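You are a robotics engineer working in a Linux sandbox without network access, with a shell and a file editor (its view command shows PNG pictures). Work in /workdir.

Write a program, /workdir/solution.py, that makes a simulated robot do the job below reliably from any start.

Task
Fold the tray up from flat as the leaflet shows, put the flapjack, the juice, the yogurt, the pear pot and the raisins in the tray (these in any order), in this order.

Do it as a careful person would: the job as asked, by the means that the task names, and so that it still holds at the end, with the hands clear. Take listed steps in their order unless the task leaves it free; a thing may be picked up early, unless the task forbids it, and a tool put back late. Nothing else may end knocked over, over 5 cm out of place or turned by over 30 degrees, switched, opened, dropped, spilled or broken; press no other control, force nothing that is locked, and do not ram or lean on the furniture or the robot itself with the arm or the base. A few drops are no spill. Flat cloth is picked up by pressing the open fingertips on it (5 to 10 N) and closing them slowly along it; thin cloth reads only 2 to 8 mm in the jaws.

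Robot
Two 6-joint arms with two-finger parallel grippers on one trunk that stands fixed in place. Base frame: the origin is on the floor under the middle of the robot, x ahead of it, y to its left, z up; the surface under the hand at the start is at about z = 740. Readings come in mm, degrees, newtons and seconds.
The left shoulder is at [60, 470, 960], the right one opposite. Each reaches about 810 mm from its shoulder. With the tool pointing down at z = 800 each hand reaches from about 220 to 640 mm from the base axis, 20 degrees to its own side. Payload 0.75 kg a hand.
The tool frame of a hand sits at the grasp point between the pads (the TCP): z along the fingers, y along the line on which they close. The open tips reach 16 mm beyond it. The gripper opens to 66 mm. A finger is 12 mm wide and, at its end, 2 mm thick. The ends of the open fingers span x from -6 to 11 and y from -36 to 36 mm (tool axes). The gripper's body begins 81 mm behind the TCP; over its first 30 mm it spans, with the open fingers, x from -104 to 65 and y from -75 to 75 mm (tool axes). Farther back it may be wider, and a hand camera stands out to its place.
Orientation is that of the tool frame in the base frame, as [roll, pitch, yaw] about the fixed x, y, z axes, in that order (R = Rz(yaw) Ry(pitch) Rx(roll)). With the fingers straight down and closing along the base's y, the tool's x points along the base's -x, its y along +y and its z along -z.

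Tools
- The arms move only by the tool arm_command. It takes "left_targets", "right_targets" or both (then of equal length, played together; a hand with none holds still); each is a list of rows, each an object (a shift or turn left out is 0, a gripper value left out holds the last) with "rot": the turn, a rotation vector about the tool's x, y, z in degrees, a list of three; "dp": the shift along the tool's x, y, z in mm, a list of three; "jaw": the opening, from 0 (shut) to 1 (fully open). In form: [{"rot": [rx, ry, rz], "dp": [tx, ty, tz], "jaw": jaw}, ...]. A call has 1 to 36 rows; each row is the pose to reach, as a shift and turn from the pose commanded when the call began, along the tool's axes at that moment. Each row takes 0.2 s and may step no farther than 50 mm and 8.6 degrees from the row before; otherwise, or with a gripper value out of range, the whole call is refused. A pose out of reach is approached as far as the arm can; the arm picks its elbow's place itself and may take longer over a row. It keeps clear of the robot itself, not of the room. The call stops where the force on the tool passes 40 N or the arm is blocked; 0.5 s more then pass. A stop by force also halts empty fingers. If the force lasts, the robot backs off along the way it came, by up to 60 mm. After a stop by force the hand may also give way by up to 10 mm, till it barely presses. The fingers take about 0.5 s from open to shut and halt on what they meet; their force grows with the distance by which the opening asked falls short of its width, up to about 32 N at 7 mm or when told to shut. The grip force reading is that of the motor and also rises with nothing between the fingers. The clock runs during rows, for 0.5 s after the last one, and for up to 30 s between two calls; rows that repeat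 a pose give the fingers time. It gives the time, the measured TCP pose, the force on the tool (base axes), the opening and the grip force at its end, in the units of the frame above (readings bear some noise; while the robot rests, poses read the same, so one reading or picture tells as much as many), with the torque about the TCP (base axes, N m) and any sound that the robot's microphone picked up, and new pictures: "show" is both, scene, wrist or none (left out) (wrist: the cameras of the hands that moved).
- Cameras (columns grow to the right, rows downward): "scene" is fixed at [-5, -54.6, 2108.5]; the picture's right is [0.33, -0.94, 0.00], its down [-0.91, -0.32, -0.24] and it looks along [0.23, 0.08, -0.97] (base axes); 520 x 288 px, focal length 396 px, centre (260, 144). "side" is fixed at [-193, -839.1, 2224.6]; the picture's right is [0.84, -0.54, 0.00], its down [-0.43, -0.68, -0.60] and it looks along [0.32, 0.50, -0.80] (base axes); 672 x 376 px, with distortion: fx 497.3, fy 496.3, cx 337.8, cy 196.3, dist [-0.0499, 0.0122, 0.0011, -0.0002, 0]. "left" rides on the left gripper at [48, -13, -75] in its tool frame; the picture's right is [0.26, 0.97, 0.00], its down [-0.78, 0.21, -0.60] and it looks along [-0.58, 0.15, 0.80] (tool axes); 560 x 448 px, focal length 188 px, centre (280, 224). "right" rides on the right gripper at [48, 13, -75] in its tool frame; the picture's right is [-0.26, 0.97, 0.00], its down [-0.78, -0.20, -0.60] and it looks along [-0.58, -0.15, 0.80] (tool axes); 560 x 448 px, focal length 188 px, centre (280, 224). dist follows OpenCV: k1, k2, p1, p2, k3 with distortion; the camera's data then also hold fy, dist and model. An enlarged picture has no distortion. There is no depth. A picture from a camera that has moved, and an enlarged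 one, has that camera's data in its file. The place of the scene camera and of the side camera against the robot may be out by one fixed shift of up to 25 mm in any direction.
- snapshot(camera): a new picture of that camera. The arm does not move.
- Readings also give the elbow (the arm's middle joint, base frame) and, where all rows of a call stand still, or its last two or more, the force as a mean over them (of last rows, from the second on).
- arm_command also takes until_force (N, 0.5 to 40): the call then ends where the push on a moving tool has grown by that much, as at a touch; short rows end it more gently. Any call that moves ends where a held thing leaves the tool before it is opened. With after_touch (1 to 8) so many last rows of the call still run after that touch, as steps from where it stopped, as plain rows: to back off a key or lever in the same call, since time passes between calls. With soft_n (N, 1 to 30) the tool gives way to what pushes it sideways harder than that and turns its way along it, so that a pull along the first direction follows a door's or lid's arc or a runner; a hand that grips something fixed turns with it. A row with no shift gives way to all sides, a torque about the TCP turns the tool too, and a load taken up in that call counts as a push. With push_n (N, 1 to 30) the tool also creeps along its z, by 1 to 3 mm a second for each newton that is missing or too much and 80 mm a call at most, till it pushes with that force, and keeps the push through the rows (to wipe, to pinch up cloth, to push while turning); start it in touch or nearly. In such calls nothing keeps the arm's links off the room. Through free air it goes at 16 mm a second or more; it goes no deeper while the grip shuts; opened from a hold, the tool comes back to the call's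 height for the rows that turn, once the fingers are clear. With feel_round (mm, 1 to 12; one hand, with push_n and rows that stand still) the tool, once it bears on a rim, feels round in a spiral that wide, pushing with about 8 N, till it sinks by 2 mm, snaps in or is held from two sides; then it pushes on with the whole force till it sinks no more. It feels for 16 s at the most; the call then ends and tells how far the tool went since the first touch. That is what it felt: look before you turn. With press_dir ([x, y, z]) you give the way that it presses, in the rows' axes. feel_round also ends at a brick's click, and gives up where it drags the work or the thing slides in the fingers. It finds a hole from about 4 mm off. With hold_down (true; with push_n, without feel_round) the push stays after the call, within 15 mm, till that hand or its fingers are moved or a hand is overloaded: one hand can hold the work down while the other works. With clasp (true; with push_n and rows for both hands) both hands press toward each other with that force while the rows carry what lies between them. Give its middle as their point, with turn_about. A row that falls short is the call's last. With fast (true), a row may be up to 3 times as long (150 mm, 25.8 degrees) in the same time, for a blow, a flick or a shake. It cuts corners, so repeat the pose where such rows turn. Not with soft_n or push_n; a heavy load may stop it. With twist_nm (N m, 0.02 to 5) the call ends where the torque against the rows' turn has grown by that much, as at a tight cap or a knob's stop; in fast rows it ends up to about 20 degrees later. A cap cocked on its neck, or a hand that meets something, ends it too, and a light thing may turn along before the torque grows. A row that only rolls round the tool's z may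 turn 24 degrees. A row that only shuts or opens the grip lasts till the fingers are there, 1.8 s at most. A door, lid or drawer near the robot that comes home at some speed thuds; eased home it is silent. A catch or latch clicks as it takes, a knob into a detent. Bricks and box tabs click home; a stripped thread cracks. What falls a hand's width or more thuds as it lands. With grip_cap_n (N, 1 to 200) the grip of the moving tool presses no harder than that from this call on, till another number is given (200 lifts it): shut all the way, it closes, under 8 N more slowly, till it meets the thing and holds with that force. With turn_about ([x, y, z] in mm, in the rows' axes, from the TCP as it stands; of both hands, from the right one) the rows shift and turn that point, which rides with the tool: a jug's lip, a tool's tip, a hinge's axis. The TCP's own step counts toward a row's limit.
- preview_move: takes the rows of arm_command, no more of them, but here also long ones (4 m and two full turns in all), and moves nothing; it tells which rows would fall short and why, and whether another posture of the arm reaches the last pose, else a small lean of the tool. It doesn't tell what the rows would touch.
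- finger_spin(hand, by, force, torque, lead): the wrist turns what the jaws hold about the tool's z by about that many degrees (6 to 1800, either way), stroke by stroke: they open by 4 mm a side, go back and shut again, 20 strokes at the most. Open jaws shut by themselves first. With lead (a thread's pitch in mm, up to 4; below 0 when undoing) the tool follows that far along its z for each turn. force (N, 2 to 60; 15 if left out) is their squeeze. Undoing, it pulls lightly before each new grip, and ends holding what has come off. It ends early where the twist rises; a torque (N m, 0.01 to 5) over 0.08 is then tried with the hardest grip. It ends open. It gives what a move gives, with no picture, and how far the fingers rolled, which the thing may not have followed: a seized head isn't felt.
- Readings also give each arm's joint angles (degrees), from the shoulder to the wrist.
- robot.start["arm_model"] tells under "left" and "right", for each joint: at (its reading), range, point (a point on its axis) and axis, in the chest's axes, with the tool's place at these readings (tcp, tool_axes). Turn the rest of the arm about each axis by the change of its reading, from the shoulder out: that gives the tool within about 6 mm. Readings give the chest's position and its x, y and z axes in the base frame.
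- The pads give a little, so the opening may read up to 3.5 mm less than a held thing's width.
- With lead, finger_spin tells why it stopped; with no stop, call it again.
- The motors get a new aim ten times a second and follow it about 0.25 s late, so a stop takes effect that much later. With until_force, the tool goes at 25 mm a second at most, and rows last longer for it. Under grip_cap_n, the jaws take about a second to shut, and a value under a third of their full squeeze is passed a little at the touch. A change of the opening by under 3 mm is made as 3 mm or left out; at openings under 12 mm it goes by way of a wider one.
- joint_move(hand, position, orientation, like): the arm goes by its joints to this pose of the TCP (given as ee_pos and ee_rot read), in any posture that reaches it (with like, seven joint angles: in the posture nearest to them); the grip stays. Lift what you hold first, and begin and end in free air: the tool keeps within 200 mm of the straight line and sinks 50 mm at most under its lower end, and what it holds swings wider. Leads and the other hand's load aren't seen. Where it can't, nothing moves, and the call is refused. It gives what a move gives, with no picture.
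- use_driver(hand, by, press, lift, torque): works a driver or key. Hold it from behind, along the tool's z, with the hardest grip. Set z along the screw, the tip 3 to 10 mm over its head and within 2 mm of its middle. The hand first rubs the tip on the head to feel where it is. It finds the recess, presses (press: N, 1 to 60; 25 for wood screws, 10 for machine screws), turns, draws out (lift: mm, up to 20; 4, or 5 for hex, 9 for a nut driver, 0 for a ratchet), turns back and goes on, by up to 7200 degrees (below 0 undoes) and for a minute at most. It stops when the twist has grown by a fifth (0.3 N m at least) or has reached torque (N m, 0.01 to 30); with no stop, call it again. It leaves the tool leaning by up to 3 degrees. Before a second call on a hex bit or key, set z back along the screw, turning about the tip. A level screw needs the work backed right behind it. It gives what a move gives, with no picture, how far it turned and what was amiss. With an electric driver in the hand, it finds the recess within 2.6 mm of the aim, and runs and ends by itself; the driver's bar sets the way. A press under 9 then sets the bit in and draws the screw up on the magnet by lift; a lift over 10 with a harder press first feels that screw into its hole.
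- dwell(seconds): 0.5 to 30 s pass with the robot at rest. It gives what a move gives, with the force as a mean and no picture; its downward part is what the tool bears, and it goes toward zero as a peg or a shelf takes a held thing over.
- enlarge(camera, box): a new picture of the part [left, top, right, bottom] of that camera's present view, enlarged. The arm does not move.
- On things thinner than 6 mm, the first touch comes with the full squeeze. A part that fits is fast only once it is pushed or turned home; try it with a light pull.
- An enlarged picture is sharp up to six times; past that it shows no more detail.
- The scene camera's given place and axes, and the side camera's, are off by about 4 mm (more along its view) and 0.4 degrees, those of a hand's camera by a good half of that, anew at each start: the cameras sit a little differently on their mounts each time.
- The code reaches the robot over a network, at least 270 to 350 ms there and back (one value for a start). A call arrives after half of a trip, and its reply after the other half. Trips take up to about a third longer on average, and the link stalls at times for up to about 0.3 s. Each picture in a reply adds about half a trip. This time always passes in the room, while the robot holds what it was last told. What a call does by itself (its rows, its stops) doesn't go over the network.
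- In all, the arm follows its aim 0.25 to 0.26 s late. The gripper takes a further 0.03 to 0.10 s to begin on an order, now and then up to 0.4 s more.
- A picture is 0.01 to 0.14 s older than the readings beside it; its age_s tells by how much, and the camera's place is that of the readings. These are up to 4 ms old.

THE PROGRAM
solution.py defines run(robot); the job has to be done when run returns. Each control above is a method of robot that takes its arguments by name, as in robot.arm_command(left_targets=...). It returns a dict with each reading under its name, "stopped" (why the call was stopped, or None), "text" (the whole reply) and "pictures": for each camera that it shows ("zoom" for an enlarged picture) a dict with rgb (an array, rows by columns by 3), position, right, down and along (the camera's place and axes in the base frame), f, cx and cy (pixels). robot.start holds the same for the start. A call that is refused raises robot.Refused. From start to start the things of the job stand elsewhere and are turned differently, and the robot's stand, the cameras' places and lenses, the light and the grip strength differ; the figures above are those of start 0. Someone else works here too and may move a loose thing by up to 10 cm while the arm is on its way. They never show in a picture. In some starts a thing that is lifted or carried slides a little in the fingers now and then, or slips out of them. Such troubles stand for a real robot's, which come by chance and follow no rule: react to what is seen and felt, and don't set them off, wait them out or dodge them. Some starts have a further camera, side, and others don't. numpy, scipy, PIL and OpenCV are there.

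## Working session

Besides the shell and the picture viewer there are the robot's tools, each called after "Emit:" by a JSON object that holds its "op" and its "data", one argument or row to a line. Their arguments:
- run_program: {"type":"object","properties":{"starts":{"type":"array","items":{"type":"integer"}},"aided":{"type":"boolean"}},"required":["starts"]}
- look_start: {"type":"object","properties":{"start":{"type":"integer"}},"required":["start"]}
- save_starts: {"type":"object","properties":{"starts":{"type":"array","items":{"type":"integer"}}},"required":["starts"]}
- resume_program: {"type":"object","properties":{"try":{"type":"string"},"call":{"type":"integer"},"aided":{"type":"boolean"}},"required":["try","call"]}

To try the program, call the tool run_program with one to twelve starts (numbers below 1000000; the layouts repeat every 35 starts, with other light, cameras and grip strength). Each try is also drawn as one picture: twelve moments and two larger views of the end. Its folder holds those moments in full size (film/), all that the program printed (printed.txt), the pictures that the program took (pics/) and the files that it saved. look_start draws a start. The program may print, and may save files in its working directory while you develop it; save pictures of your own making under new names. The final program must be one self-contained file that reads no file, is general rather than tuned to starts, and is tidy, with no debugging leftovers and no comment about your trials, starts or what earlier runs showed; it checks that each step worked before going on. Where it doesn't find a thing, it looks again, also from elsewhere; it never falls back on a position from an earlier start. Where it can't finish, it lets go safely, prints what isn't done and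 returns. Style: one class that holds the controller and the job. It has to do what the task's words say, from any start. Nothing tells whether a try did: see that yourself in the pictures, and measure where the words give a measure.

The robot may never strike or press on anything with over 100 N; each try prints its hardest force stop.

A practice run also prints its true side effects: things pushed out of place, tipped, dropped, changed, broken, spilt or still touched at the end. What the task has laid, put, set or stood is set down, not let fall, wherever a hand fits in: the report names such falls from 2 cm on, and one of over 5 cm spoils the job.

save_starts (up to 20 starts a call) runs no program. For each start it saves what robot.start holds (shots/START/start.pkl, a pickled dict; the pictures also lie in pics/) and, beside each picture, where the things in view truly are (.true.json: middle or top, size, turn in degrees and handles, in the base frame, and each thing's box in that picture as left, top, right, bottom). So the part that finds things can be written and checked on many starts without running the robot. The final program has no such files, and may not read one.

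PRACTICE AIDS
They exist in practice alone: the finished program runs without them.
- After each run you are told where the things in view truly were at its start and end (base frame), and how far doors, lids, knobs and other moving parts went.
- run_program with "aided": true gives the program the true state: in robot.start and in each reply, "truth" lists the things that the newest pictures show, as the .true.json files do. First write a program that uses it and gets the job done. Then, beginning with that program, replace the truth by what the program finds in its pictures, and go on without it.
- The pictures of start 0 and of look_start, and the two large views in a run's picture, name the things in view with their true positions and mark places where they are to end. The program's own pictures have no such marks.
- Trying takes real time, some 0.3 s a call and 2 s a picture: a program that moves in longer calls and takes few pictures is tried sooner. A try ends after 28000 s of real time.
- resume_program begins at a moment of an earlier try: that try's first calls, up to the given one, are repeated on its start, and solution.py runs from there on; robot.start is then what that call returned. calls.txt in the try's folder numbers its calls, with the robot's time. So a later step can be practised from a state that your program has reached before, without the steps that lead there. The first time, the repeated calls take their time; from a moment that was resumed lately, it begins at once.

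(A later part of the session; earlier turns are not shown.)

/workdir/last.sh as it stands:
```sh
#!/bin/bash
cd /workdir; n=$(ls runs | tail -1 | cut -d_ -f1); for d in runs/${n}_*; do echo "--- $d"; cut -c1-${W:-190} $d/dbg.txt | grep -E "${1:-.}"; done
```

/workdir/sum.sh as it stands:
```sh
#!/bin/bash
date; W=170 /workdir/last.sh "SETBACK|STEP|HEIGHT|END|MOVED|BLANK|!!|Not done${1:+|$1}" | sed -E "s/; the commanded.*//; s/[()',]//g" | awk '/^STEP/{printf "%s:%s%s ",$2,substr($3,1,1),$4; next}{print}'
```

Emit:
{"op": "run_program", "data": {
  "starts": [30,18,35,36,37,40],
  "aided": true
}}

```text
start 30: the program ran to its end; ended at 348 s after 198 calls; force stops 0; side effects: none; picture: runs/074_start30/film.png
truly, at the start (base frame, mm): tray middle [378.0, -102.0, 741.0], turned -129.0 degrees; flapjack middle [543.0, -347.0, 751.0], turned -123.0 degrees; tray inside top [381.0, -105.0, 743.0], turned -129.0 degrees; juice middle [311.0, 243.0, 792.0], turned 73.0 degrees; yogurt middle [369.0, -400.0, 783.0], turned 2.0 degrees; pear pot middle [284.0, -362.0, 764.0], turned 47.0 degrees; raisins middle [397.0, 166.0, 776.0], turned -141.0 degrees; tray left front ear middle [391.0, 74.0, 741.0], turned to 0.0 degrees (shut 90.0, open 0.0); tray front wall middle [299.0, -37.0, 741.0], turned to 0.0 degrees (shut 90.0, open 0.0); tray left outer wall middle [467.0, 6.0, 741.0], turned to 0.0 degrees (shut 90.0, open 0.0); tray left wall top middle [486.0, 29.0, 741.0], turned to 0.0 degrees (shut 90.0, open 0.0); tray left inner wall middle [505.0, 52.0, 741.0], turned to 0.0 degrees (shut 90.0, open 0.0); tray left back ear middle [549.0, -55.0, 741.0], turned to 0.0 degrees (shut 90.0, open 0.0); tray right back ear middle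 [365.0, -278.0, 741.0], turned to 0.0 degrees (shut 90.0, open 0.0); tray back wall middle [458.0, -168.0, 741.0], turned to 0.0 degrees (shut 90.0, open 0.0); tray right front ear middle [208.0, -149.0, 741.0], turned to 0.0 degrees (shut 90.0, open 0.0)
truly, at the end (base frame, mm): tray middle [402.0, -40.0, 741.0], turned -129.0 degrees; flapjack middle [528.0, -580.0, 751.0], turned -122.0 degrees; tray inside top [405.0, -43.0, 743.0], turned -129.0 degrees; juice middle [469.0, 380.0, 792.0], turned 74.0 degrees; yogurt middle [449.0, -481.0, 783.0], turned 2.0 degrees; pear pot middle [287.0, -501.0, 764.0], turned 46.0 degrees; raisins middle [370.0, 482.0, 776.0], turned -142.0 degrees; tray right back ear middle [391.0, -217.0, 742.0], turned to 0.1 degrees (shut 90.0, open 0.0); tray right inner wall middle [277.0, -196.0, 742.0], turned to -0.0 degrees (shut 90.0, open 0.0); tray right wall top middle [295.0, -173.0, 742.0], turned to -0.0 degrees (shut 90.0, open 0.0); tray right outer wall middle [314.0, -150.0, 742.0], turned to 0.0 degrees (shut 90.0, open 0.0); tray left front ear middle [413.0, 136.0, 742.0], turned to 0.0 degrees (shut 90.0, open 0.0); tray back wall middle [482.0, -105.0, 742.0], turned to 0.1 degrees (shut 90.0, open 0.0); tray left inner wall middle [527.0, 115.0, 742.0], turned to -0.0 degrees (shut 90.0, open 0.0)
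truly, parts that move: tray left front ear turns from 90 (shut) to 0 (open) degrees: 0 at the start, 0 to 0 on the way, 0 at the end; tray front wall turns from 90 (shut) to 0 (open) degrees: 0 at the start, 0 to 0 on the way, 0 at the end; tray left outer wall turns from 90 (shut) to 0 (open) degrees: 0 at the start, 0 to 0 on the way, 0 at the end; tray left wall top turns from 90 (shut) to 0 (open) degrees: 0 at the start, 0 to 0 on the way, -0 at the end; tray left inner wall turns from 90 (shut) to 0 (open) degrees: 0 at the start, 0 to 0 on the way, -0 at the end; tray left back ear turns from 90 (shut) to 0 (open) degrees: 0 at the start, 0 to 0 on the way, 0 at the end; tray right back ear turns from 90 (shut) to 0 (open) degrees: 0 at the start, 0 to 0.1 on the way, 0.1 at the end; tray back wall turns from 90 (shut) to 0 (open) degrees: 0 at the start, 0 to 0.1 on the way, 0.1 at the end

start 18: the program ran to its end; ended at 1183 s after 569 calls; force stops 0; side effects: none; picture: runs/074_start18/film.png
truly, at the start (base frame, mm): tray middle [297.0, -120.0, 741.0], turned -60.0 degrees; flapjack middle [319.0, -422.0, 751.0], turned -154.0 degrees; tray inside top [300.0, -118.0, 743.0], turned -60.0 degrees; juice middle [482.0, 217.0, 792.0], turned -105.0 degrees; yogurt middle [421.0, -480.0, 783.0], turned 32.0 degrees; pear pot middle [525.0, -228.0, 764.0], turned -6.0 degrees; raisins middle [518.0, 18.0, 776.0], turned 20.0 degrees; tray back wall middle [386.0, -69.0, 741.0], turned to 0.0 degrees (shut 90.0, open 0.0); tray left back ear middle [314.0, 56.0, 741.0], turned to 0.0 degrees (shut 90.0, open 0.0); tray left outer wall middle [227.0, 2.0, 741.0], turned to 0.0 degrees (shut 90.0, open 0.0); tray right inner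 wall middle [395.0, -293.0, 741.0], turned to 0.0 degrees (shut 90.0, open 0.0); tray left wall top middle [213.0, 28.0, 741.0], turned to 0.0 degrees (shut 90.0, open 0.0); tray right wall top middle [381.0, -268.0, 741.0], turned to 0.0 degrees (shut 90.0, open 0.0); tray right front ear middle [279.0, -296.0, 741.0], turned to 0.0 degrees (shut 90.0, open 0.0); tray left inner wall middle [198.0, 53.0, 741.0], turned to 0.0 degrees (shut 90.0, open 0.0); tray right outer wall middle [366.0, -242.0, 741.0], turned to 0.0 degrees (shut 90.0, open 0.0)
truly, at the end (base frame, mm): tray middle [394.0, -30.0, 741.0], turned -90.0 degrees; flapjack middle [391.0, -31.0, 754.0], turned 180.0 degrees; tray inside top [398.0, -30.0, 743.0], turned -90.0 degrees; juice middle [362.0, 25.0, 795.0], turned -90.0 degrees; yogurt middle [365.0, -85.0, 786.0], turned 32.0 degrees; pear pot middle [426.0, -78.0, 767.0], turned -36.0 degrees; raisins middle [427.0, 27.0, 779.0], turned 0.0 degrees; tray right wall top middle [395.0, -140.0, 794.0], turned to 90.7 degrees (shut 90.0, open 0.0); tray right front ear middle [353.0, -141.0, 767.0], turned to 89.6 degrees (shut 90.0, open 0.0); tray right outer wall middle [395.0, -144.0, 768.0], turned to 89.5 degrees (shut 90.0, open 0.0); tray right inner wall middle [395.0, -137.0, 768.0], turned to 88.5 degrees (shut 90.0, open 0.0); tray right back ear middle [437.0, -140.0, 767.0], turned to 89.6 degrees (shut 90.0, open 0.0); tray left wall top middle [393.0, 80.0, 794.0], turned to 89.9 degrees (shut 90.0, open 0.0); tray left outer wall middle [393.0, 83.0, 768.0], turned to 89.5 degrees (shut 90.0, open 0.0); tray left inner wall middle [393.0, 76.0, 768.0], turned to 89.3 degrees (shut 90.0, open 0.0); tray left back ear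 middle [436.0, 80.0, 767.0], turned to 89.6 degrees (shut 90.0, open 0.0)
truly, parts that move: tray back wall turns from 90 (shut) to 0 (open) degrees: 0 at the start, 0 to 147.2 on the way, 89.4 at the end; tray left back ear turns from 90 (shut) to 0 (open) degrees: 0 at the start, -29.7 to 136.7 on the way, 89.6 at the end; tray left outer wall turns from 90 (shut) to 0 (open) degrees: 0 at the start, 0 to 90.5 on the way, 89.5 at the end; tray right inner wall turns from 90 (shut) to 0 (open) degrees: 0 at the start, 0 to 109 on the way, 88.5 at the end; tray left wall top turns from 90 (shut) to 0 (open) degrees: 0 at the start, 0 to 98.2 on the way, 89.9 at the end; tray right wall top turns from 90 (shut) to 0 (open) degrees: 0 at the start, 0 to 98.7 on the way, 90.7 at the end; tray right front ear turns from 90 (shut) to 0 (open) degrees: 0 at the start, -58.2 to 141.9 on the way, 89.6 at the end; tray left inner wall turns from 90 (shut) to 0 (open) degrees: 0 at the start, 0 to 110.6 on the way, 89.3 at the end

start 35: the program ran to its end; ended at 1328 s after 637 calls; force stops 2, the hardest at 40 N; side effects: none; picture: runs/074_start35/film.png
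truly, at the start (base frame, mm): tray middle [395.0, -49.0, 741.0], turned -124.0 degrees; flapjack middle [586.0, -163.0, 751.0], turned 88.0 degrees; tray inside top [398.0, -51.0, 743.0], turned -124.0 degrees; juice middle [325.0, 346.0, 792.0], turned 179.0 degrees; yogurt middle [283.0, -332.0, 783.0], turned 152.0 degrees; pear pot middle [494.0, -319.0, 764.0], turned 117.0 degrees; raisins middle [524.0, 276.0, 776.0], turned 59.0 degrees; tray right back ear middle [400.0, -226.0, 741.0], turned to 0.0 degrees (shut 90.0, open 0.0); tray right wall top middle [301.0, -191.0, 741.0], turned to 0.0 degrees (shut 90.0, open 0.0); tray right outer wall middle [318.0, -166.0, 741.0], turned to 0.0 degrees (shut 90.0, open 0.0); tray right inner wall middle [285.0, -215.0, 741.0], turned to 0.0 degrees (shut 90.0, open 0.0); tray back wall middle [481.0, -106.0, 741.0], turned to 0.0 degrees (shut 90.0, open 0.0); tray right front ear middle [231.0, -113.0, 741.0], turned to 0.0 degrees (shut 90.0, open 0.0); tray front wall middle [309.0, 8.0, 741.0], turned to 0.0 degrees (shut 90.0, open 0.0); tray left front ear middle [390.0, 127.0, 741.0], turned to 0.0 degrees (shut 90.0, open 0.0); tray left outer wall middle [472.0, 68.0, 741.0], turned to 0.0 degrees (shut 90.0, open 0.0)
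truly, at the end (base frame, mm): tray middle [385.0, -40.0, 741.0], turned -94.0 degrees; flapjack middle [398.0, -580.0, 751.0], turned 88.0 degrees; tray inside top [389.0, -40.0, 743.0], turned -94.0 degrees; juice middle [275.0, 281.0, 792.0], turned 179.0 degrees; yogurt middle [316.0, -480.0, 783.0], turned 153.0 degrees; pear pot middle [479.0, -480.0, 764.0], turned 117.0 degrees; raisins middle [516.0, 364.0, 776.0], turned 59.0 degrees; tray right inner wall middle [372.0, -219.0, 774.0], turned to 4.0 degrees (shut 90.0, open 0.0); tray right wall top middle [373.0, -207.0, 747.0], turned to 60.4 degrees (shut 90.0, open 0.0); tray right outer wall middle [375.0, -180.0, 743.0], turned to 2.4 degrees (shut 90.0, open 0.0); tray right front ear middle [334.0, -154.0, 767.0], turned to 78.2 degrees (shut 90.0, open 0.0); tray right back ear middle [420.0, -160.0, 768.0], turned to 77.6 degrees (shut 90.0, open 0.0); tray left wall top middle [392.0, 70.0, 795.0], turned to 89.6 degrees (shut 90.0, open 0.0); tray left front ear middle [351.0, 73.0, 767.0], turned to 89.6 degrees (shut 90.0, open 0.0); tray left outer wall middle [393.0, 73.0, 768.0], turned to 89.5 degrees (shut 90.0, open 0.0); tray left inner wall middle [392.0, 66.0, 768.0], turned to 89.6 degrees (shut 90.0, open 0.0)
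truly, parts that move: tray right back ear turns from 90 (shut) to 0 (open) degrees: 0 at the start, -39 to 136.7 on the way, 77.6 at the end; tray right wall top turns from 90 (shut) to 0 (open) degrees: 0 at the start, -0.1 to 128.7 on the way, 60.4 at the end; tray right outer wall turns from 90 (shut) to 0 (open) degrees: 0 at the start, 0 to 12.9 on the way, 2.4 at the end; tray right inner wall turns from 90 (shut) to 0 (open) degrees: 0 at the start, 0 to 19.7 on the way, 4 at the end; tray back wall turns from 90 (shut) to 0 (open) degrees: 0 at the start, 0 to 144.7 on the way, 88.8 at the end; tray right front ear turns from 90 (shut) to 0 (open) degrees: 0 at the start, -51.8 to 142.1 on the way, 78.2 at the end; tray front wall turns from 90 (shut) to 0 (open) degrees: 0 at the start, 0 to 152.7 on the way, 90.4 at the end; tray left front ear turns from 90 (shut) to 0 (open) degrees: 0 at the start, -51.8 to 138.7 on the way, 89.6 at the end

start 36: the program ran to its end; ended at 2104 s after 1126 calls; force stops 0; side effects: none; picture: runs/074_start36/film.png
truly, at the start (base frame, mm): tray middle [399.0, -74.0, 741.0], turned -62.0 degrees; flapjack middle [432.0, -434.0, 751.0], turned 78.0 degrees; tray inside top [403.0, -73.0, 743.0], turned -62.0 degrees; juice middle [460.0, 288.0, 792.0], turned 140.0 degrees; yogurt middle [666.0, -228.0, 783.0], turned 173.0 degrees; pear pot middle [323.0, -331.0, 764.0], turned -133.0 degrees; raisins middle [444.0, 427.0, 776.0], turned 57.0 degrees; tray right front ear middle [376.0, -250.0, 741.0], turned to 0.0 degrees (shut 90.0, open 0.0); tray right outer wall middle [464.0, -198.0, 741.0], turned to 0.0 degrees (shut 90.0, open 0.0); tray front wall middle [308.0, -122.0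, 741.0], turned to 0.0 degrees (shut 90.0, open 0.0); tray right wall top middle [478.0, -225.0, 741.0], turned to 0.0 degrees (shut 90.0, open 0.0); tray right inner wall middle [492.0, -251.0, 741.0], turned to 0.0 degrees (shut 90.0, open 0.0); tray left inner wall middle [306.0, 102.0, 741.0], turned to 0.0 degrees (shut 90.0, open 0.0); tray left wall top middle [320.0, 76.0, 741.0], turned to 0.0 degrees (shut 90.0, open 0.0); tray left outer wall middle [334.0, 49.0, 741.0], turned to 0.0 degrees (shut 90.0, open 0.0); tray left front ear middle [242.0, 6.0, 741.0], turned to 0.0 degrees (shut 90.0, open 0.0)
truly, at the end (base frame, mm): tray middle [397.0, -43.0, 741.0], turned -94.0 degrees; flapjack middle [396.0, -42.0, 754.0], turned -4.0 degrees; tray inside top [401.0, -43.0, 743.0], turned -94.0 degrees; juice middle [370.0, 14.0, 795.0], turned 176.0 degrees; yogurt middle [363.0, -95.0, 786.0], turned 172.0 degrees; pear pot middle [420.0, -99.0, 767.0], turned 179.0 degrees; raisins middle [432.0, 10.0, 779.0], turned 86.0 degrees; tray right wall top middle [389.0, -153.0, 794.0], turned to 90.3 degrees (shut 90.0, open 0.0); tray right outer wall middle [389.0, -156.0, 768.0], turned to 89.5 degrees (shut 90.0, open 0.0); tray right inner wall middle [389.0, -149.0, 768.0], turned to 88.9 degrees (shut 90.0, open 0.0); tray right back ear middle [431.0, -156.0, 767.0], turned to 89.6 degrees (shut 90.0, open 0.0); tray left wall top middle [404.0, 67.0, 795.0], turned to 84.9 degrees (shut 90.0, open 0.0); tray left front ear middle [362.0, 70.0, 767.0], turned to 89.6 degrees (shut 90.0, open 0.0); tray left outer wall middle [405.0, 71.0, 768.0], turned to 89.5 degrees (shut 90.0, open 0.0); tray left inner wall middle [404.0, 63.0, 769.0],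 turned to 94.3 degrees (shut 90.0, open 0.0); tray left back ear middle [447.0, 64.0, 767.0], turned to 89.6 degrees (shut 90.0, open 0.0)
truly, parts that move: tray right front ear turns from 90 (shut) to 0 (open) degrees: 0 at the start, -49.8 to 139.6 on the way, 89.6 at the end; tray right outer wall turns from 90 (shut) to 0 (open) degrees: 0 at the start, 0 to 90.4 on the way, 89.5 at the end; tray front wall turns from 90 (shut) to 0 (open) degrees: 0 at the start, 0 to 152.1 on the way, 89.4 at the end; tray right wall top turns from 90 (shut) to 0 (open) degrees: 0 at the start, 0 to 99.3 on the way, 90.3 at the end; tray right inner wall turns from 90 (shut) to 0 (open) degrees: 0 at the start, 0 to 109.4 on the way, 88.9 at the end; tray left inner wall turns from 90 (shut) to 0 (open) degrees: 0 at the start, 0 to 109.4 on the way, 94.3 at the end; tray left wall top turns from 90 (shut) to 0 (open) degrees: 0 at the start, 0 to 99 on the way, 84.9 at the end; tray left outer wall turns from 90 (shut) to 0 (open) degrees: 0 at the start, 0 to 90.8 on the way, 89.5 at the end

start 37: the program ran to its end; ended at 1182 s after 573 calls; force stops 0; side effects: none; picture: runs/074_start37/film.png
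truly, at the start (base frame, mm): tray middle [395.0, -61.0, 741.0], turned 97.0 degrees; flapjack middle [547.0, -313.0, 751.0], turned 25.0 degrees; tray inside top [391.0, -62.0, 743.0], turned 97.0 degrees; juice middle [374.0, 277.0, 792.0], turned -137.0 degrees; yogurt middle [382.0, -321.0, 783.0], turned -11.0 degrees; pear pot middle [268.0, -413.0, 764.0], turned 18.0 degrees; raisins middle [218.0, 156.0, 776.0], turned -76.0 degrees; tray right outer wall middle [378.0, 78.0, 741.0], turned to 0.0 degrees (shut 90.0, open 0.0); tray right wall top middle [375.0, 107.0, 741.0], turned to 0.0 degrees (shut 90.0, open 0.0); tray right inner wall middle [372.0, 136.0, 741.0], turned to 0.0 degrees (shut 90.0, open 0.0); tray right back ear middle [277.0, 70.0, 741.0], turned to 0.0 degrees (shut 90.0, open 0.0); tray right front ear middle [479.0, 94.0, 741.0], turned to 0.0 degrees (shut 90.0, open 0.0); tray back wall middle [292.0, -74.0, 741.0], turned to 0.0 degrees (shut 90.0, open 0.0); tray front wall middle [497.0, -49.0, 741.0], turned to 0.0 degrees (shut 90.0, open 0.0); tray left inner wall middle [418.0, -259.0, 741.0], turned to 0.0 degrees (shut 90.0, open 0.0); tray left wall top middle [415.0, -230.0, 741.0], turned to 0.0 degrees (shut 90.0, open 0.0)
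truly, at the end (base frame, mm): tray middle [392.0, -44.0, 741.0], turned 87.0 degrees; flapjack middle [392.0, -44.0, 754.0], turned -3.0 degrees; tray inside top [388.0, -43.0, 743.0], turned 87.0 degrees; juice middle [362.0, 11.0, 795.0], turned -93.0 degrees; yogurt middle [361.0, -97.0, 786.0], turned -12.0 degrees; pear pot middle [422.0, -94.0, 767.0], turned 17.0 degrees; raisins middle [427.0, 11.0, 779.0], turned -3.0 degrees; tray left wall top middle [387.0, -154.0, 794.0], turned to 90.6 degrees (shut 90.0, open 0.0); tray left outer wall middle [387.0, -157.0, 768.0], turned to 89.5 degrees (shut 90.0, open 0.0); tray left back ear middle [345.0, -152.0, 767.0], turned to 89.6 degrees (shut 90.0, open 0.0); tray left inner wall middle [388.0, -150.0, 768.0], turned to 88.6 degrees (shut 90.0, open 0.0); tray left front ear middle [430.0, -155.0, 767.0], turned to 89.6 degrees (shut 90.0, open 0.0); tray right wall top middle [397.0, 67.0, 795.0], turned to 88.6 degrees (shut 90.0, open 0.0); tray right back ear middle [355.0, 68.0, 767.0], turned to 89.6 degrees (shut 90.0, open 0.0); tray right outer wall middle [398.0, 70.0, 768.0], turned to 89.5 degrees (shut 90.0, open 0.0); tray right inner wall middle [397.0, 63.0, 768.0], turned to 90.6 degrees (shut 90.0, open 0.0)
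truly, parts that move: tray right outer wall turns from 90 (shut) to 0 (open) degrees: 0 at the start, 0 to 90.6 on the way, 89.5 at the end; tray right wall top turns from 90 (shut) to 0 (open) degrees: 0 at the start, 0 to 90.1 on the way, 88.6 at the end; tray right inner wall turns from 90 (shut) to 0 (open) degrees: 0 at the start, 0 to 125.7 on the way, 90.6 at the end; tray right back ear turns from 90 (shut) to 0 (open) degrees: 0 at the start, -22.9 to 139.6 on the way, 89.6 at the end; tray right front ear turns from 90 (shut) to 0 (open) degrees: 0 at the start, -27.9 to 139.2 on the way, 89.6 at the end; tray back wall turns from 90 (shut) to 0 (open) degrees: 0 at the start, 0 to 151 on the way, 89.4 at the end; tray front wall turns from 90 (shut) to 0 (open) degrees: 0 at the start, 0 to 146.8 on the way, 89.4 at the end; tray left inner wall turns from 90 (shut) to 0 (open) degrees: 0 at the start, 0 to 110 on the way, 88.6 at the end

start 40: the program ran to its end; ended at 1230 s after 608 calls; force stops 0; side effects: none; picture: runs/074_start40/film.png
truly, at the start (base frame, mm): tray middle [327.0, -17.0, 741.0], turned 116.0 degrees; flapjack middle [391.0, -387.0, 751.0], turned -19.0 degrees; tray inside top [323.0, -19.0, 743.0], turned 116.0 degrees; juice middle [474.0, 324.0, 792.0], turned -51.0 degrees; yogurt middle [297.0, -251.0, 783.0], turned -6.0 degrees; pear pot middle [543.0, -258.0, 764.0], turned -171.0 degrees; raisins middle [379.0, 352.0, 776.0], turned 166.0 degrees; tray right front ear middle [356.0, 157.0, 741.0], turned to 0.0 degrees (shut 90.0, open 0.0); tray right outer wall middle [266.0, 109.0, 741.0], turned to 0.0 degrees (shut 90.0, open 0.0); tray right wall top middle [254.0, 136.0,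 741.0], turned to 0.0 degrees (shut 90.0, open 0.0); tray right inner wall middle [241.0, 163.0, 741.0], turned to 0.0 degrees (shut 90.0, open 0.0); tray front wall middle [420.0, 28.0, 741.0], turned to 0.0 degrees (shut 90.0, open 0.0); tray right back ear middle [173.0, 69.0, 741.0], turned to 0.0 degrees (shut 90.0, open 0.0); tray left inner wall middle [413.0, -197.0, 741.0], turned to 0.0 degrees (shut 90.0, open 0.0); tray left wall top middle [400.0, -170.0, 741.0], turned to 0.0 degrees (shut 90.0, open 0.0); tray left back ear middle [297.0, -191.0, 741.0], turned to 0.0 degrees (shut 90.0, open 0.0)
truly, at the end (base frame, mm): tray middle [400.0, -32.0, 741.0], turned 89.0 degrees; flapjack middle [402.0, -30.0, 754.0], turned -1.0 degrees; tray inside top [396.0, -32.0, 743.0], turned 89.0 degrees; juice middle [371.0, 20.0, 795.0], turned -90.0 degrees; yogurt middle [371.0, -90.0, 786.0], turned -6.0 degrees; pear pot middle [428.0, -91.0, 767.0], turned 146.0 degrees; raisins middle [433.0, 22.0, 779.0], turned 179.0 degrees; tray left wall top middle [399.0, -143.0, 795.0], turned to 86.3 degrees (shut 90.0, open 0.0); tray left outer wall middle [399.0, -146.0, 768.0], turned to 89.5 degrees (shut 90.0, open 0.0); tray left back ear middle [357.0, -142.0, 767.0], turned to 89.6 degrees (shut 90.0, open 0.0); tray left inner wall middle [400.0, -139.0, 769.0], turned to 92.9 degrees (shut 90.0, open 0.0); tray left front ear middle [442.0, -143.0, 767.0], turned to 89.6 degrees (shut 90.0, open 0.0); tray right wall top middle [401.0, 78.0, 795.0], turned to 88.5 degrees (shut 90.0, open 0.0); tray right back ear middle [359.0, 78.0, 767.0], turned to 89.6 degrees (shut 90.0, open 0.0); tray right outer wall middle [401.0, 81.0, 768.0], turned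 to 89.5 degrees (shut 90.0, open 0.0); tray right inner wall middle [401.0, 74.0, 768.0], turned to 90.7 degrees (shut 90.0, open 0.0)
truly, parts that move: tray right front ear turns from 90 (shut) to 0 (open) degrees: 0 at the start, -31.9 to 138.1 on the way, 89.6 at the end; tray right outer wall turns from 90 (shut) to 0 (open) degrees: 0 at the start, 0 to 90.4 on the way, 89.5 at the end; tray right wall top turns from 90 (shut) to 0 (open) degrees: 0 at the start, 0 to 98.6 on the way, 88.5 at the end; tray right inner wall turns from 90 (shut) to 0 (open) degrees: 0 at the start, 0 to 109.9 on the way, 90.7 at the end; tray front wall turns from 90 (shut) to 0 (open) degrees: 0 at the start, 0 to 147.7 on the way, 89.4 at the end; tray right back ear turns from 90 (shut) to 0 (open) degrees: 0 at the start, -17.2 to 138 on the way, 89.6 at the end; tray left inner wall turns from 90 (shut) to 0 (open) degrees: 0 at the start, -3.4 to 109.4 on the way, 92.9 at the end; tray left wall top turns from 90 (shut) to 0 (open) degrees: 0 at the start, 0 to 103.5 on the way, 86.3 at the end
```

```bash
cd /workdir && ./sum.sh DRAG | cut -c1-420
```

```text
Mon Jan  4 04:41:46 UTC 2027
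--- runs/074_start18
DRAG right [ 480.2 -253.2  740. ] [ 339.3 -338.2  740. ] [ 0.  0. -1.] 0
BLANK right meant [ 262.3 -131.2  -90. ] seen [ 250.1 -124.5] -87.7 [245.0 -123.0 741.0] -87.0 t 222.8
DRAG left [247.2 -54.6 743. ] [395.2  24.9 743. ] [ 0.  0. -1.] 0.07980457154551633
BLANK left meant [398.  -45.  -87.7] seen [382.2 -51.3] -94.1 [377.0 -49.0 741.0] -94.0 t 244.8
DRAG left [488.5 144.1 740. ] [453.5 155.9 740. ] [ 0.  0. -1.] 0
BLANK left meant [376.5 -51.1 -90. ] seen [374.6 -51.1] -89.7 [369.0 -49.0 742.0] -89.0 t 260.5
DRAG left [374.3  18.9 743. ] [397.7  25.  743. ] [ 0.  0. -1.] 0.20389871600131076
BLANK left meant [398.  -45.  -89.7] seen [400.  -44.8] -90.4 [395.0 -43.0 741.0] -90.0 t 276.6
lift_ear:r1 start_wall:r1 raise_wall:r1 lift_ear:r-1 start_wall:r-1 raise_wall:r-1 fold_ear:r1 fold_ear:r-1 fold_ear:l1 fold_ear:l-1 lift_flap:l raise_end:l lock_end:l    !! 380 heard: click click
HEIGHT 52.90945192408992 2
lift_flap:r raise_end:r lock_end:r    !! 454 heard: click click
HEIGHT 52.99765110664555 2
END {juice raisins pear pot yogurt flapjack} None 1183.1
--- runs/074_start30
DRAG left [414.8 -47.7 743. ] [442.2   9.3 743. ] [ 0.2 -0.2 -1. ] 0
BLANK left meant [ 398.   -45.  -129.2] seen [393.8 -39.8] -128.6 [402.0 -40.0 741.0] -129.0 t 228.2
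DRAG left [591.9  61.3 740. ] [420.9 184.6 740. ] [ 0.4 -0.4 -0.8] 0
SETBACK the left hand cannot reach [544. 115. 752.]
BLANK left meant [ 393.8  -39.8 -128.6] seen [393.9 -40.1] -128.6 [402.0 -40.0 741.0] -129.0 t 241.0
DRAG left [592.1  61.  740. ] [421.  184.4 740. ] [ 0.4 -0.4 -0.8] 0
SETBACK the left hand cannot reach [544. 115. 752.]
BLANK left meant [ 393.9  -40.1 -128.6] seen [393.7 -40.1] -128.6 [402.0 -40.0 741.0] -129.0 t 253.7
DRAG left [591.9  61.  740. ] [420.9 184.3 740. ] [ 0.4 -0.4 -0.8] 0
SETBACK the left hand cannot reach [544. 115. 752.]
BLANK left meant [ 393.7  -40.1 -128.6] seen [393.9 -40.1] -128.6 [402.0 -40.0 741.0] -129.0 t 266.3
DRAG left [592.1  60.9 740. ] [421.  184.3 740. ] [ 0.4 -0.4 -0.8] 0
SETBACK the left hand cannot reach [544. 115. 752.]
BLANK left meant [ 393.9  -40.1 -128.6] seen [394.  -39.9] -128.6 [402.0 -40.0 741.0] -129.0 t 279.0
DRAG left [592.2  61.2 740. ] [421.1 184.6 740. ] [ 0.4 -0.4 -0.8] 0
SETBACK the left hand cannot reach [544. 115. 752.]
BLANK left meant [ 394.   -39.9 -128.6] seen [394.  -40.1] -128.6 [402.0 -40.0 741.0] -129.0 t 291.6
DRAG left [592.2  60.9 740. ] [421.1 184.3 740. ] [ 0.4 -0.4 -0.8] 0
SETBACK the left hand cannot reach [544. 115. 752.]
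BLANK left meant [ 394.   -40.1 -128.6] seen [394.  -39.9] -128.6 [402.0 -40.0 741.0] -129.0 t 304.4
DRAG left [592.1  61.2 740. ] [421.1 184.6 740. ] [ 0.4 -0.4 -0.8] 0
SETBACK the left hand cannot reach [544. 115. 752.]
BLANK left meant [ 394.   -39.9 -128.6] seen [393.9 -40. ] -128.6 [402.0 -40.0 741.0] -129.0 t 317.5
DRAG left [592.1  61.1 740. ] [421.  184.5 740. ] [ 0.4 -0.4 -0.8] 0
SETBACK the left hand cannot reach [544. 115. 752.]
BLANK left meant [ 393.9  -40.  -128.6] seen [393.9 -40.1] -128.6 [402.0 -40.0 741.0] -129.0 t 330.2
DRAG left [592.1  61.  740. ] [421.1 184.4 740. ] [ 0.4 -0.4 -0.8] 0
SETBACK the left hand cannot reach [544. 115. 752.]
BLANK left meant [ 393.9  -40.1 -128.6] seen [393.8 -40.3] -128.6 [402.0 -40.0 741.0] -129.0 t 342.9
SETBACK the flat tray cannot be brought between the hands
Not done: folding the tray up putting the flapjack in the tray putting the pear pot in the tray putting the raisins in the tray putting the yogurt in the tray puttin
END set the flat tray cannot be brought between the hands 347.5
--- runs/074_start35
DRAG right [ 211.7 -168.5  740. ] [ 368.  -271.6  740. ] [-0.5  0.  -0.9] 0
   !! 127 stopped in row 21 right hand: the force on the tool passed its limit at 40 N the readings are from after the stop
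SETBACK a move ended early: stopped in row 21 right hand: the force on the tool passed its limit at 40 N the readings are from after the stop
BLANK right meant [ 400.6  -51.1 -123.7] seen [457.4 -61.5] -99.3 [452.0 -59.0 742.0] -99.0 t 239.9
DRAG left [580.7 123.7 740. ] [521.6 146.6 740. ] [ 0.2 -0.2 -1. ] 0
BLANK left meant [444.6 -60.4 -90. ] seen [440.4 -61. ] -90.5 [435.0 -60.0 742.0] -90.0 t 259.6
DRAG right [440.2 -81.  743. ] [397.8 -65.  743. ] [ 0.  0. -1.] 0
BLANK right meant [398.  -45.  -90.5] seen [392.6 -45.2] -90.3 [387.0 -43.0 741.0] -90.0 t 280.0
lift_ear:r1 start_wall:r1 raise_wall:r1 lift_ear:r-1 start_wall:r-1 raise_wall:r-1 fold_ear:r1 fold_ear:r-1 fold_ear:l1 fold_ear:l-1 lift_flap:l raise_end:l lock_end:l    !! 376 heard: click click
   !! 377 stopped in row 7 left hand: the force on the tool passed its limit at 40 N the readings are from after the stop
SETBACK a move ended early: stopped in row 7 left hand: the force on the tool passed its limit at 40 N the readings are from after the stop
lock_end:l HEIGHT 52.78751948860349 2
lift_flap:r raise_end:r raise_end:r raise_end:r raise_end:r raise_end:r raise_end:r raise_end:r raise_end:r raise_end:r SETBACK a fold does not succeed raise end right hand
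Not done: folding the tray up putting the flapjack in the tray putting the pear pot in the tray putting the raisins in the tray putting the yogurt in the tray puttin
END set a fold does not succeed raise end right hand 1327.4
--- runs/074_start36
MOVED flapjack [ 432.4 -429.6  751. ] [ 371.9 -447.6  751. ]
DRAG right [ 571.  -203.1  740. ] [ 432. -286.  740.] [ 0.  0. -1.] 0
   !! 123 stopped in row 8 right hand: the held thing left the tool
SETBACK a move ended early: stopped in row 8 right hand: the held thing left the tool
BLANK right meant [355. -79. -90.] seen [342.8 -71.5] -87.7 [349.0 -76.0 741.0] -89.0 t 260.7
DRAG left [340.   -1.5 743. ] [395.2  24.9 743. ] [ 0.  0. -1.] 0.10419691601615853
BLANK left meant [398.  -45.  -87.7] seen [397.2 -44.8] -89.7 [403.0 -50.0 741.0] -91.0 t 281.1
lift_ear:r1 start_wall:r1 raise_wall:r1 lift_ear:r-1 start_wall:r-1 raise_wall:r-1 fold_ear:r1 fold_ear:r-1 fold_ear:l1 fold_ear:l-1 lift_flap:l lift_flap:l raise_end:l lock_end:l    !! 391 stopped in row 27 left hand: the held thing left the tool
SETBACK the left inner wall does not close
lock_end:l    !! 427 heard: click click
HEIGHT 53.39787734242475 2
lift_flap:r raise_end:r lock_end:r    !! 501 heard: click click
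HEIGHT 52.87291224456567 2
SETBACK the juice is not in sight
SETBACK the juice is not in sight
SETBACK the juice is not in sight
SETBACK the juice is not in sight
SETBACK the juice is not in sight
SETBACK the juice is not in sight
SETBACK the juice is not in sight
SETBACK the juice is not in sight
Not done: putting the juice in the tray. The last trouble: the juice is not in sight.
END {flapjack yogurt raisins pear pot} the juice is not in sight 2103.8
--- runs/074_start37
DRAG right [ 510.7 -250.5  740. ] [ 462.8 -267.9  740. ] [ 0.  0. -1.] 0
BLANK right meant [385.8 -60.9 -90. ] seen [381.2 -59.6] -90.1 [381.0 -61.0 741.0] 90.0 t 230.5
DRAG left [381.3  10.4 743. ] [398.1  25.  743. ] [ 0.  0. -1.] 0
BLANK left meant [398.  -45.  -90.1] seen [398.7 -40.3] -90.8 [398.0 -42.0 741.0] 89.0 t 251.0
lift_ear:r1 start_wall:r1 raise_wall:r1 lift_ear:r-1 start_wall:r-1 raise_wall:r-1 fold_ear:r1 fold_ear:r-1 fold_ear:l1 fold_ear:l-1 lift_flap:l raise_end:l lock_end:l    !! 375 heard: click click
HEIGHT 53.00584298965714 2
lift_flap:r raise_end:r lock_end:r    !! 459 heard: click click
HEIGHT 52.82302982967792 2
END {raisins yogurt flapjack pear pot juice} None 1182.2
--- runs/074_start40
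DRAG right [ 491.5 -162.9  740. ] [ 364.9 -233.5  740. ] [ 0.  0. -1.] 0
BLANK right meant [287.9 -26.5 -90. ] seen [277.6 -20. ] -88.5 [282.0 -19.0 742.0] 92.0 t 221.1
DRAG right [279.4 -90.  743. ] [ 399.8 -115.   743. ] [-0.5  0.  -0.9] 0
BLANK right meant [398.  -45.  -88.5] seen [392.8 -43.6] -83.2 [398.0 -40.0 741.0] 97.0 t 241.5
DRAG right [ 508.1 -233.9  740. ] [ 460.3 -251.2  740. ] [ 0.  0. -1.] 0
BLANK right meant [383.3 -44.2 -90. ] seen [379.8 -43.6] -90.6 [385.0 -40.0 741.0] 90.0 t 277.9
DRAG right [ 379.1 -113.6  743. ] [ 397.3 -115.   743. ] [-0.5  0.  -0.9] 0.023350688389012813
BLANK right meant [398.  -45.  -90.6] seen [407.  -43.8] -90.4 [411.0 -40.0 741.0] 90.0 t 294.1
DRAG right [406.9 -63.8 743. ] [397.9 -65.  743. ] [ 0.  0. -1.] 0
BLANK right meant [398.  -45.  -90.4] seen [388.4 -48.5] -90.2 [393.0 -45.0 741.0] 90.0 t 310.3
DRAG left [388.6  21.5 743. ] [398.3  25.  743. ] [ 0.  0. -1.] 0.15775078879540083
BLANK left meant [398.  -45.  -90.2] seen [400.1 -44.1] -90.7 [405.0 -42.0 741.0] 90.0 t 330.3
lift_ear:r1 start_wall:r1 raise_wall:r1 lift_ear:r-1 start_wall:r-1 raise_wall:r-1 fold_ear:r1 fold_ear:r-1 fold_ear:l1 fold_ear:l-1 lift_flap:l raise_end:l lock_end:l    !! 413 heard: click click
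HEIGHT 53.32261103085909 2
lift_flap:r raise_end:r lock_end:r    !! 487 heard: click click
HEIGHT 53.728944888176215 2
END {flapjack juice raisins yogurt pear pot} None 1229.7
```

```bash
cd /workdir && grep -n -A32 "STEP lift_flap ('right'" runs/074_start35/dbg.txt | cut -c1-220 | sed -E 's/(bw|fw|l[a-z]+|r[bf]e)=[-0-9]+ ?//g'; echo; grep -A12 "STEP lift_flap ('right'" runs/074_start18/dbg.txt | cut -c1-220| sed -E 's/(bw|fw|l[a-z]+|r[bf]e)=[-0-9]+ ?//g'
```

```text
120:STEP lift_flap ('right',)
121-452 peel in   r tip [221.7   3.3   1.1] err [-2.8  3.3  1.1] F [11.2 -2.3 -0.7] w 66.1 
122-454 peel up   r tip [195.9   3.   48.5] err [ 1.7  3.  -1.9] F [11.3 -3.1  7.3] w 66.1 riw=20 rwt=41 
123-INSPECT right 462 [389.3 -45.7 -95. ] 0.71 [92 84 91 84  0 16  5] [383.0, -44.0] -95.0 [90 77 91 80 ? ? ?] t 979.9
124-STEP raise_end ('right',)
125-465 under     r tip [219.2   0.3   4.7] err [-0.8  0.3 -0.3] F [ 1.8 -3.1  3.1] w 65.8 riw=5 rwt=17 
126-467 curled    r tip [164.9   1.1  35.7] err [ 1.1  1.1 -1.1] F [ 6.5 -4.1  2.3] w 66.1 riw=17 row=4 rwt=78 
127-469 low       r tip [186.1   0.    8.2] err [-0.2  0.  -0.8] F [-1.2  0.9  0.8] w 65.8 riw=7 row=1 rwt=38 
128-471 under2    r tip [167.    0.9  12.9] err [13.6  0.9 -6.4] F [16.5 -2.2 -1.6] w 66.1 riw=8 row=6 rwt=73 
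129-473 end up    r tip [112.2   0.4  40.9] err [ 1.4  0.4 -1.3] F [ 5.7 -3.3  1.3] w 66.1 riw=14 row=13 
130-INSPECT right 481 [389.9 -41.6 -94.7] 0.74 [90 84 89 84  3 51 33] [384.0, -40.0] -94.0 [89 78 90 81 ? ? ?] t 1017.1
131-STEP raise_end ('right',)
132-484 under     r tip [219.2   0.5   3.8] err [-0.8  0.5 -1.2] F [ 3.  -2.3  3.7] w 65.8 riw=8 row=4 rwt=98 
133-486 curled    r tip [163.1  -0.2  36.4] err [-0.6 -0.2 -0.5] F [ 5.  -2.3  2.6] w 66.1 riw=7 row=4 rwt=89 
134-488 low       r tip [184.9  -1.4   9.3] err [-1.5 -1.4  0.3] F [-1.5  1.8  1.2] w 65.8 riw=7 row=4 rwt=74 
135-490 under2    r tip [160.3  -0.1  15.2] err [ 6.9 -0.1 -4.1] F [11.  -1.7 -1.6] w 66.1 riw=7 row=7 rwt=126 
136-492 end up    r tip [109.1  -2.6  41.2] err [-1.6 -2.6 -1. ] F [ 3.2 -3.6  1.8] w 65.8 row=4 
137-INSPECT right 500 [389.8 -41.6 -94.7] 0.75 [89 84 89 84  3 54  9] [384.0, -40.0] -94.0 [89 78 90 79 ? ? ?] t 1054.3
138-STEP raise_end ('right',)
139-503 under     r tip [218.3  -0.9   4.7] err [-1.7 -0.9 -0.3] F [ 2.3 -2.3  2. ] w 65.8 riw=4 row=2 rwt=59 
140-505 curled    r tip [162.9   0.7  35.8] err [-0.9  0.7 -1.1] F [ 3.5 -1.9  1.7] w 66.1 riw=7 row=3 rwt=91 
141-507 low       r tip [185.1  -0.4   8.7] err [-1.2 -0.4 -0.3] F [-0.4  1.6  1.8] w 65.8 riw=7 row=3 rwt=75 
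142-509 under2    r tip [160.9   0.4  13.3] err [ 7.5  0.4 -6. ] F [11.3 -1.9 -0.5] w 66.1 riw=7 row=5 rwt=127 
143-511 end up    r tip [109.1  -2.   40.8] err [-1.6 -2.  -1.4] F [ 3.3 -3.6  1.3] w 65.8 riw=6 row=4 
144-INSPECT right 519 [390.1 -40.6 -94.6] 0.77 [89 84 89 84  3 54 11] [384.0, -39.0] -94.0 [89 78 90 75 ? ? ?] t 1091.8
145-STEP raise_end ('right',)
146-522 under     r tip [220.2   0.1   3.3] err [ 0.2  0.1 -1.7] F [ 2.4 -3.   2.3] w 65.8 riw=4 row=2 rwt=60 
147-524 curled    r tip [163.7  -0.7  34.2] err [-0.1 -0.7 -2.6] F [ 3.5 -2.8  1.6] w 66.1 riw=7 row=3 rwt=91 
148-526 low       r tip [185.   -1.7   7.3] err [-1.3 -1.7 -1.7] F [-0.7  1.4  1.9] w 65.8 riw=7 row=3 rwt=76 
149-528 under2    r tip [164.4  -1.8  11.2] err [11.  -1.8 -8.1] F [14.5 -2.9 -1.3] w 66.1 riw=7 row=6 rwt=118 
150-530 end up    r tip [112.1  -1.2  39.2] err [ 1.4 -1.2 -3. ] F [ 5.1 -4.7  1.4] w 66.1 riw=12 row=10 
151-INSPECT right 538 [390.4 -39.8 -94.5] 0.77 [89 84 90 84  3 54 12] [384.0, -38.0] -94.0 [89 78 90 81 ? ? ?] t 1129.1
152-STEP raise_end ('right',)

STEP lift_flap ('right',)
416 peel in   r tip [223.    2.8   1.6] err [-1.5  2.8  1.6] F [13.2 -5.2 -0.3] w 66.0 
418 peel up   r tip [197.3   3.6  48.4] err [ 3.1  3.6 -2.1] F [11.7 -4.8  7.7] w 66.0 riw=36 rwt=25 
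INSPECT right 426 [400.4 -35.  -90.3] 0.69 [90 84 91 84  0 15  5] [394.0, -32.0] -90.0 [88 79 91 80 0 ? ?] t 896.1
STEP raise_end ('right',)
429 under     r tip [219.4  -0.4   5.3] err [-0.6 -0.4  0.3] F [ 2.8 -4.1  2.2] w 66.0 riw=13 rwt=7 
431 curled    r tip [169.4   1.4  35.7] err [ 5.6  1.4 -1.1] F [ 7.9 -4.5  3.7] w 66.0 riw=37 row=8 rwt=52 
433 low       r tip [187.1  -0.6   8.8] err [ 0.8 -0.6 -0.3] F [-1.1  1.1  1.8] w 66.0 riw=19 row=2 rwt=26 
435 under2    r tip [166.6   2.3  13.9] err [13.2  2.3 -5.4] F [15.8 -3.4 -0.6] w 66.0 riw=18 row=15 rwt=36 
437 end up    r tip [113.6   1.4  41.6] err [ 2.9  1.4 -0.6] F [ 6.3 -4.2  1.5] w 66.0 riw=17 row=90 rwt=24 
INSPECT right 445 [400.5 -34.9 -90.2] 0.73 [89 83 88 81 49 39  3] [394.0, -31.0] -90.0 [88 86 88 86 50 ? 17] t 933.5
STEP lock_end ('right',)
450 low       r tip [99.8 -0.7 12.4] err [-3.2 -0.7  1.4] F [ 2.7 -3.5  2.9] w 30.7 riw=56 row=90 rwt=99 
```

```bash
cd /workdir && sed -n '122,130p;374,379p' runs/074_start35/calls.txt | cut -c1-200; grep -n -B3 -A3 "127 stopped" runs/074_start35/dbg.txt | cut -c1-250; grep -B4 -A3 "377 stopped" runs/074_start35/dbg.txt | cut -c1-250; grep -h -E "dragged|floor|pressed" runs/074_*/dbg.txt | cut -c1-100; ls runs/074_start35 | head -30
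```

```text
122 220.5 s arm_command
123 220.8 s snapshot
124 225.0 s joint_move
125 226.8 s arm_command
126 228.8 s arm_command
127 233.8 s arm_command
128 236.1 s arm_command
129 237.9 s arm_command
130 239.9 s joint_move
374 803.2 s arm_command
375 803.5 s snapshot
376 805.8 s arm_command
377 807.9 s arm_command
378 809.5 s arm_command
379 811.8 s arm_command
31-119 down    err [ 1.4 -0.   1.7] y -1.4 z 2.6 w 35.8 5.1
32-  seen flapjack [ 401.1 -580.9  751. ] 88 1.0 0.93 true [398.0, -580.0, 751.0] 88.0 0
33-DRAG right [ 211.7 -168.5  740. ] [ 368.  -271.6  740. ] [-0.5  0.  -0.9] 0
34:   !! 127 stopped in row 21 (right hand): the force on the tool passed its limit at 40 N (the readings are from after the stop); the commanded pose is now the measured one
35-SETBACK a move ended early: stopped in row 21 (right hand): the force on the tool passed its limit at 40 N (the readings are from after the stop); the commanded pose is now the measured one
36-BLANK right meant [ 400.6  -51.1 -123.7] seen [457.4 -61.5] -99.3 [452.0, -59.0, 742.0] -99.0 t 239.9
37-DRAG left [580.7 123.7 740. ] [521.6 146.6 740. ] [ 0.2 -0.2 -1. ] 0
371 low       l tip [102.2   0.2  13.7] err [-0.8  0.2  2.7] F [ 3.6 -3.3  3.3] w 30.5 bw=86 fw=91 lbe=90 lfe=90 liw=56 low=89 lwt=99 rbe=77 rfe=80 
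373 pinched   l tip [108.7   0.1  14.2] err [-1.1  0.1  2.2] F [-4.4  2.2  1.7] w 12.0 bw=86 fw=91 lbe=90 lfe=90 liw=110 low=90 lwt=70 rbe=77 rfe=80 
375 eased     l tip [110.9   0.4  14.4] err [2.2 0.2 0.2] F [-4.4  2.9 10. ] w 8.4 bw=86 fw=91 lbe=90 lfe=90 liw=110 low=90 lwt=70 rbe=77 rfe=80 
   !! 376 heard: click, click
   !! 377 stopped in row 7 (left hand): the force on the tool passed its limit at 40 N (the readings are from after the stop); the commanded pose is now the measured one
SETBACK a move ended early: stopped in row 7 (left hand): the force on the tool passed its limit at 40 N (the readings are from after the stop); the commanded pose is now the measured one
INSPECT left 386 [388.9 -48.3 -93.6] 0.78 [89 84 91 86 89 90 90] [383.0, -46.0] -93.0 [88 ? 91 ? 90 82 97] t 822.2
INSPECT left 398 [389.1 -49.  -93.6] 0.78 [90 85 91 85 89 89 90] [383.0, -46.0] -93.0 [88 ? 91 ? 90 82 97] t 845.6
124 dragged   r tip [209.3 -78.    0.9] err [ 1.2 -5.4  0.9] F [-0.1  4.2  5. ] w 3.2  
134 dragged   l tip [141.3 150.    3.2] err [-2.2 -1.   0.2] F [ 2.2 -9.  16.9] w 3.0  
143 dragged   l tip [214.5  51.7  -0.2] err [ 2.7 -4.4 -0.2] F [-2.5 10.5  6.4] w 2.2  
152 dragged   l tip [75.4 25.7  3.3] err [-0.6  2.3  0.3] F [  3.7 -10.3  16.7] w 3.1  
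381 floor     l tip [109.7  -4.7   3.1] err [-0.1 -4.7 -0.9] F [-2.7 -0.8 21.2] w 9.1 bw=88 fw=91 lb
393 pressed   l tip [108.9  -1.1  56. ] err [-0.1 -1.1 -1. ] F [-6.4  3.5 26.5] w 65.8 bw=88 fw=91 l
455 floor     r tip [108.7  -3.1   4. ] err [-1.1 -3.1 -0. ] F [-1.7  0.2 20.5] w 9.1 lbe=90 liw=89 
467 pressed   r tip [109.1  -0.4  57. ] err [ 0.1 -0.4 -0. ] F [-3.3  3.1 22.7] w 65.8 lfe=90 liw=89
129 dragged   l tip [134.2 -23.6   2.3] err [ 2.7 -8.9 -0.7] F [-6.9  5.6 12.9] w 1.7  
137 dragged   l tip [218.6  27.7   1.5] err [ 2.9 -2.1  1.5] F [-3.4 12.8  5.5] w 2.8  
147 dragged   r tip [  5.  -48.5   2.6] err [ 0.7 -6.  -0.4] F [-3.7  8.1  8.7] w 2.8  
417 floor     l tip [108.8  -1.9   3. ] err [-1.  -1.9 -1. ] F [-4.3  2.2 29.3] w 9.0 bw=91 fw=91 lb
429 pressed   l tip [107.9  -0.5  55.8] err [-1.1 -0.5 -1.2] F [-3.4  4.9 27.9] w 65.2 bw=91 fw=91 l
145 dragged   r tip [209.9 -75.4   0.1] err [ 1.  -5.6  0.1] F [3.4 8.7 4.2] w 3.1  
155 dragged   l tip [97.  58.   1.4] err [ 2.8  1.8 -1.6] F [ 2.3 -9.7 18.1] w 3.8  
428 floor     l tip [111.2  -6.2   1.8] err [ 1.4 -6.2 -2.2] F [  7.4 -10.2  23.3] w 9.0 bw=88 fw=91
440 pressed   l tip [109.4  -1.5  55.1] err [ 0.4 -1.5 -1.9] F [-7.9  7.  17.9] w 65.6 bw=88 fw=91 l
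502 floor     r tip [108.1  -4.    3.1] err [-1.7 -4.  -0.9] F [-6.2  1.4 23.7] w 9.0 lbe=90 liw=94 
514 pressed   r tip [109.2  -1.1  56. ] err [ 0.2 -1.1 -1. ] F [-4.1  2.8 29.4] w 65.3 lbe=90 liw=94
127 dragged   r tip [215.5  36.8   0.3] err [ 1.4 -5.5  0.3] F [-2.3 10.4  3.5] w 2.4  
137 dragged   l tip [88.8 18.3  4.1] err [4.3 1.5 1.1] F [-6.  -1.4 13.9] w 3.7  
366 floor     l tip [108.9  -1.2   3.5] err [-0.9 -1.2 -0.5] F [-3.5  0.9 22.1] w 9.2 bw=90 fw=87 lb
398 pressed   l tip [109.9   0.2  56.5] err [ 0.9  0.2 -0.5] F [-2.5  1.8 24.8] w 66.0 bw=88 fw=88 l
460 floor     r tip [107.9  -3.6   3.2] err [-1.9 -3.6 -0.8] F [-5.4 -0.  23. ] w 9.2 lbe=90 lfe=90 
472 pressed   r tip [107.6  -1.7  56. ] err [-1.4 -1.7 -1. ] F [-3.5  4.7 30.8] w 65.6 lbe=90 lfe=90
126 dragged   r tip [214.1 -62.   -1.4] err [ 1.7 -9.3 -1.4] F [0.5 7.5 3.2] w 2.5  
135 dragged   r tip [ 95.5 126.5   1.9] err [-2.7  6.8 -1.1] F [  0.8 -12.   18.2] w 0.8  
157 dragged   r tip [217.9  34.2  -2.3] err [ 3.7 -8.2 -2.3] F [-2.1  8.7  3.2] w 2.8  
166 dragged   r tip [67.6 28.2  2.6] err [-3.6 10.1 -0.4] F [  3.3 -11.2  18.8] w 3.5  
175 dragged   r tip [ 26.9 -18.7   1.4] err [ 5.7 -9.7 -1.6] F [-4.2  7.9  9.8] w 2.0  
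185 dragged   l tip [73.8 10.2  2.6] err [ 0.3  0.6 -0.4] F [ 0.1 -8.7 18.5] w 3.5  
414 floor     l tip [110.2  -1.9   2.6] err [ 0.4 -1.9 -1.4] F [-4.7  3.5 23.4] w 9.0 bw=88 fw=88 lb
426 pressed   l tip [107.5  -1.5  55.9] err [-1.5 -1.5 -1.1] F [-2.2  0.2 23. ] w 65.8 bw=88 fw=88 l
488 floor     r tip [107.9  -5.    0. ] err [-1.9 -5.  -4. ] F [-10.9   5.   15.1] w 9.0 fw=89 lbe=9
500 pressed   r tip [109.6  -1.8  53.8] err [ 0.6 -1.8 -3.2] F [-6.1  7.8 19.4] w 65.8 fw=89 lbe=90 
calls.txt
ck_108.pkl
ck_163.pkl
ck_176.pkl
ck_190.pkl
ck_208.pkl
ck_220.pkl
ck_233.pkl
ck_247.pkl
ck_265.pkl
ck_277.pkl
ck_289.pkl
ck_301.pkl
ck_313.pkl
ck_325.pkl
ck_338.pkl
ck_357.pkl
ck_386.pkl
ck_398.pkl
ck_426.pkl
ck_437.pkl
ck_449.pkl
ck_46.pkl
ck_462.pkl
ck_481.pkl
ck_500.pkl
ck_519.pkl
ck_538.pkl
ck_557.pkl
ck_576.pkl
```

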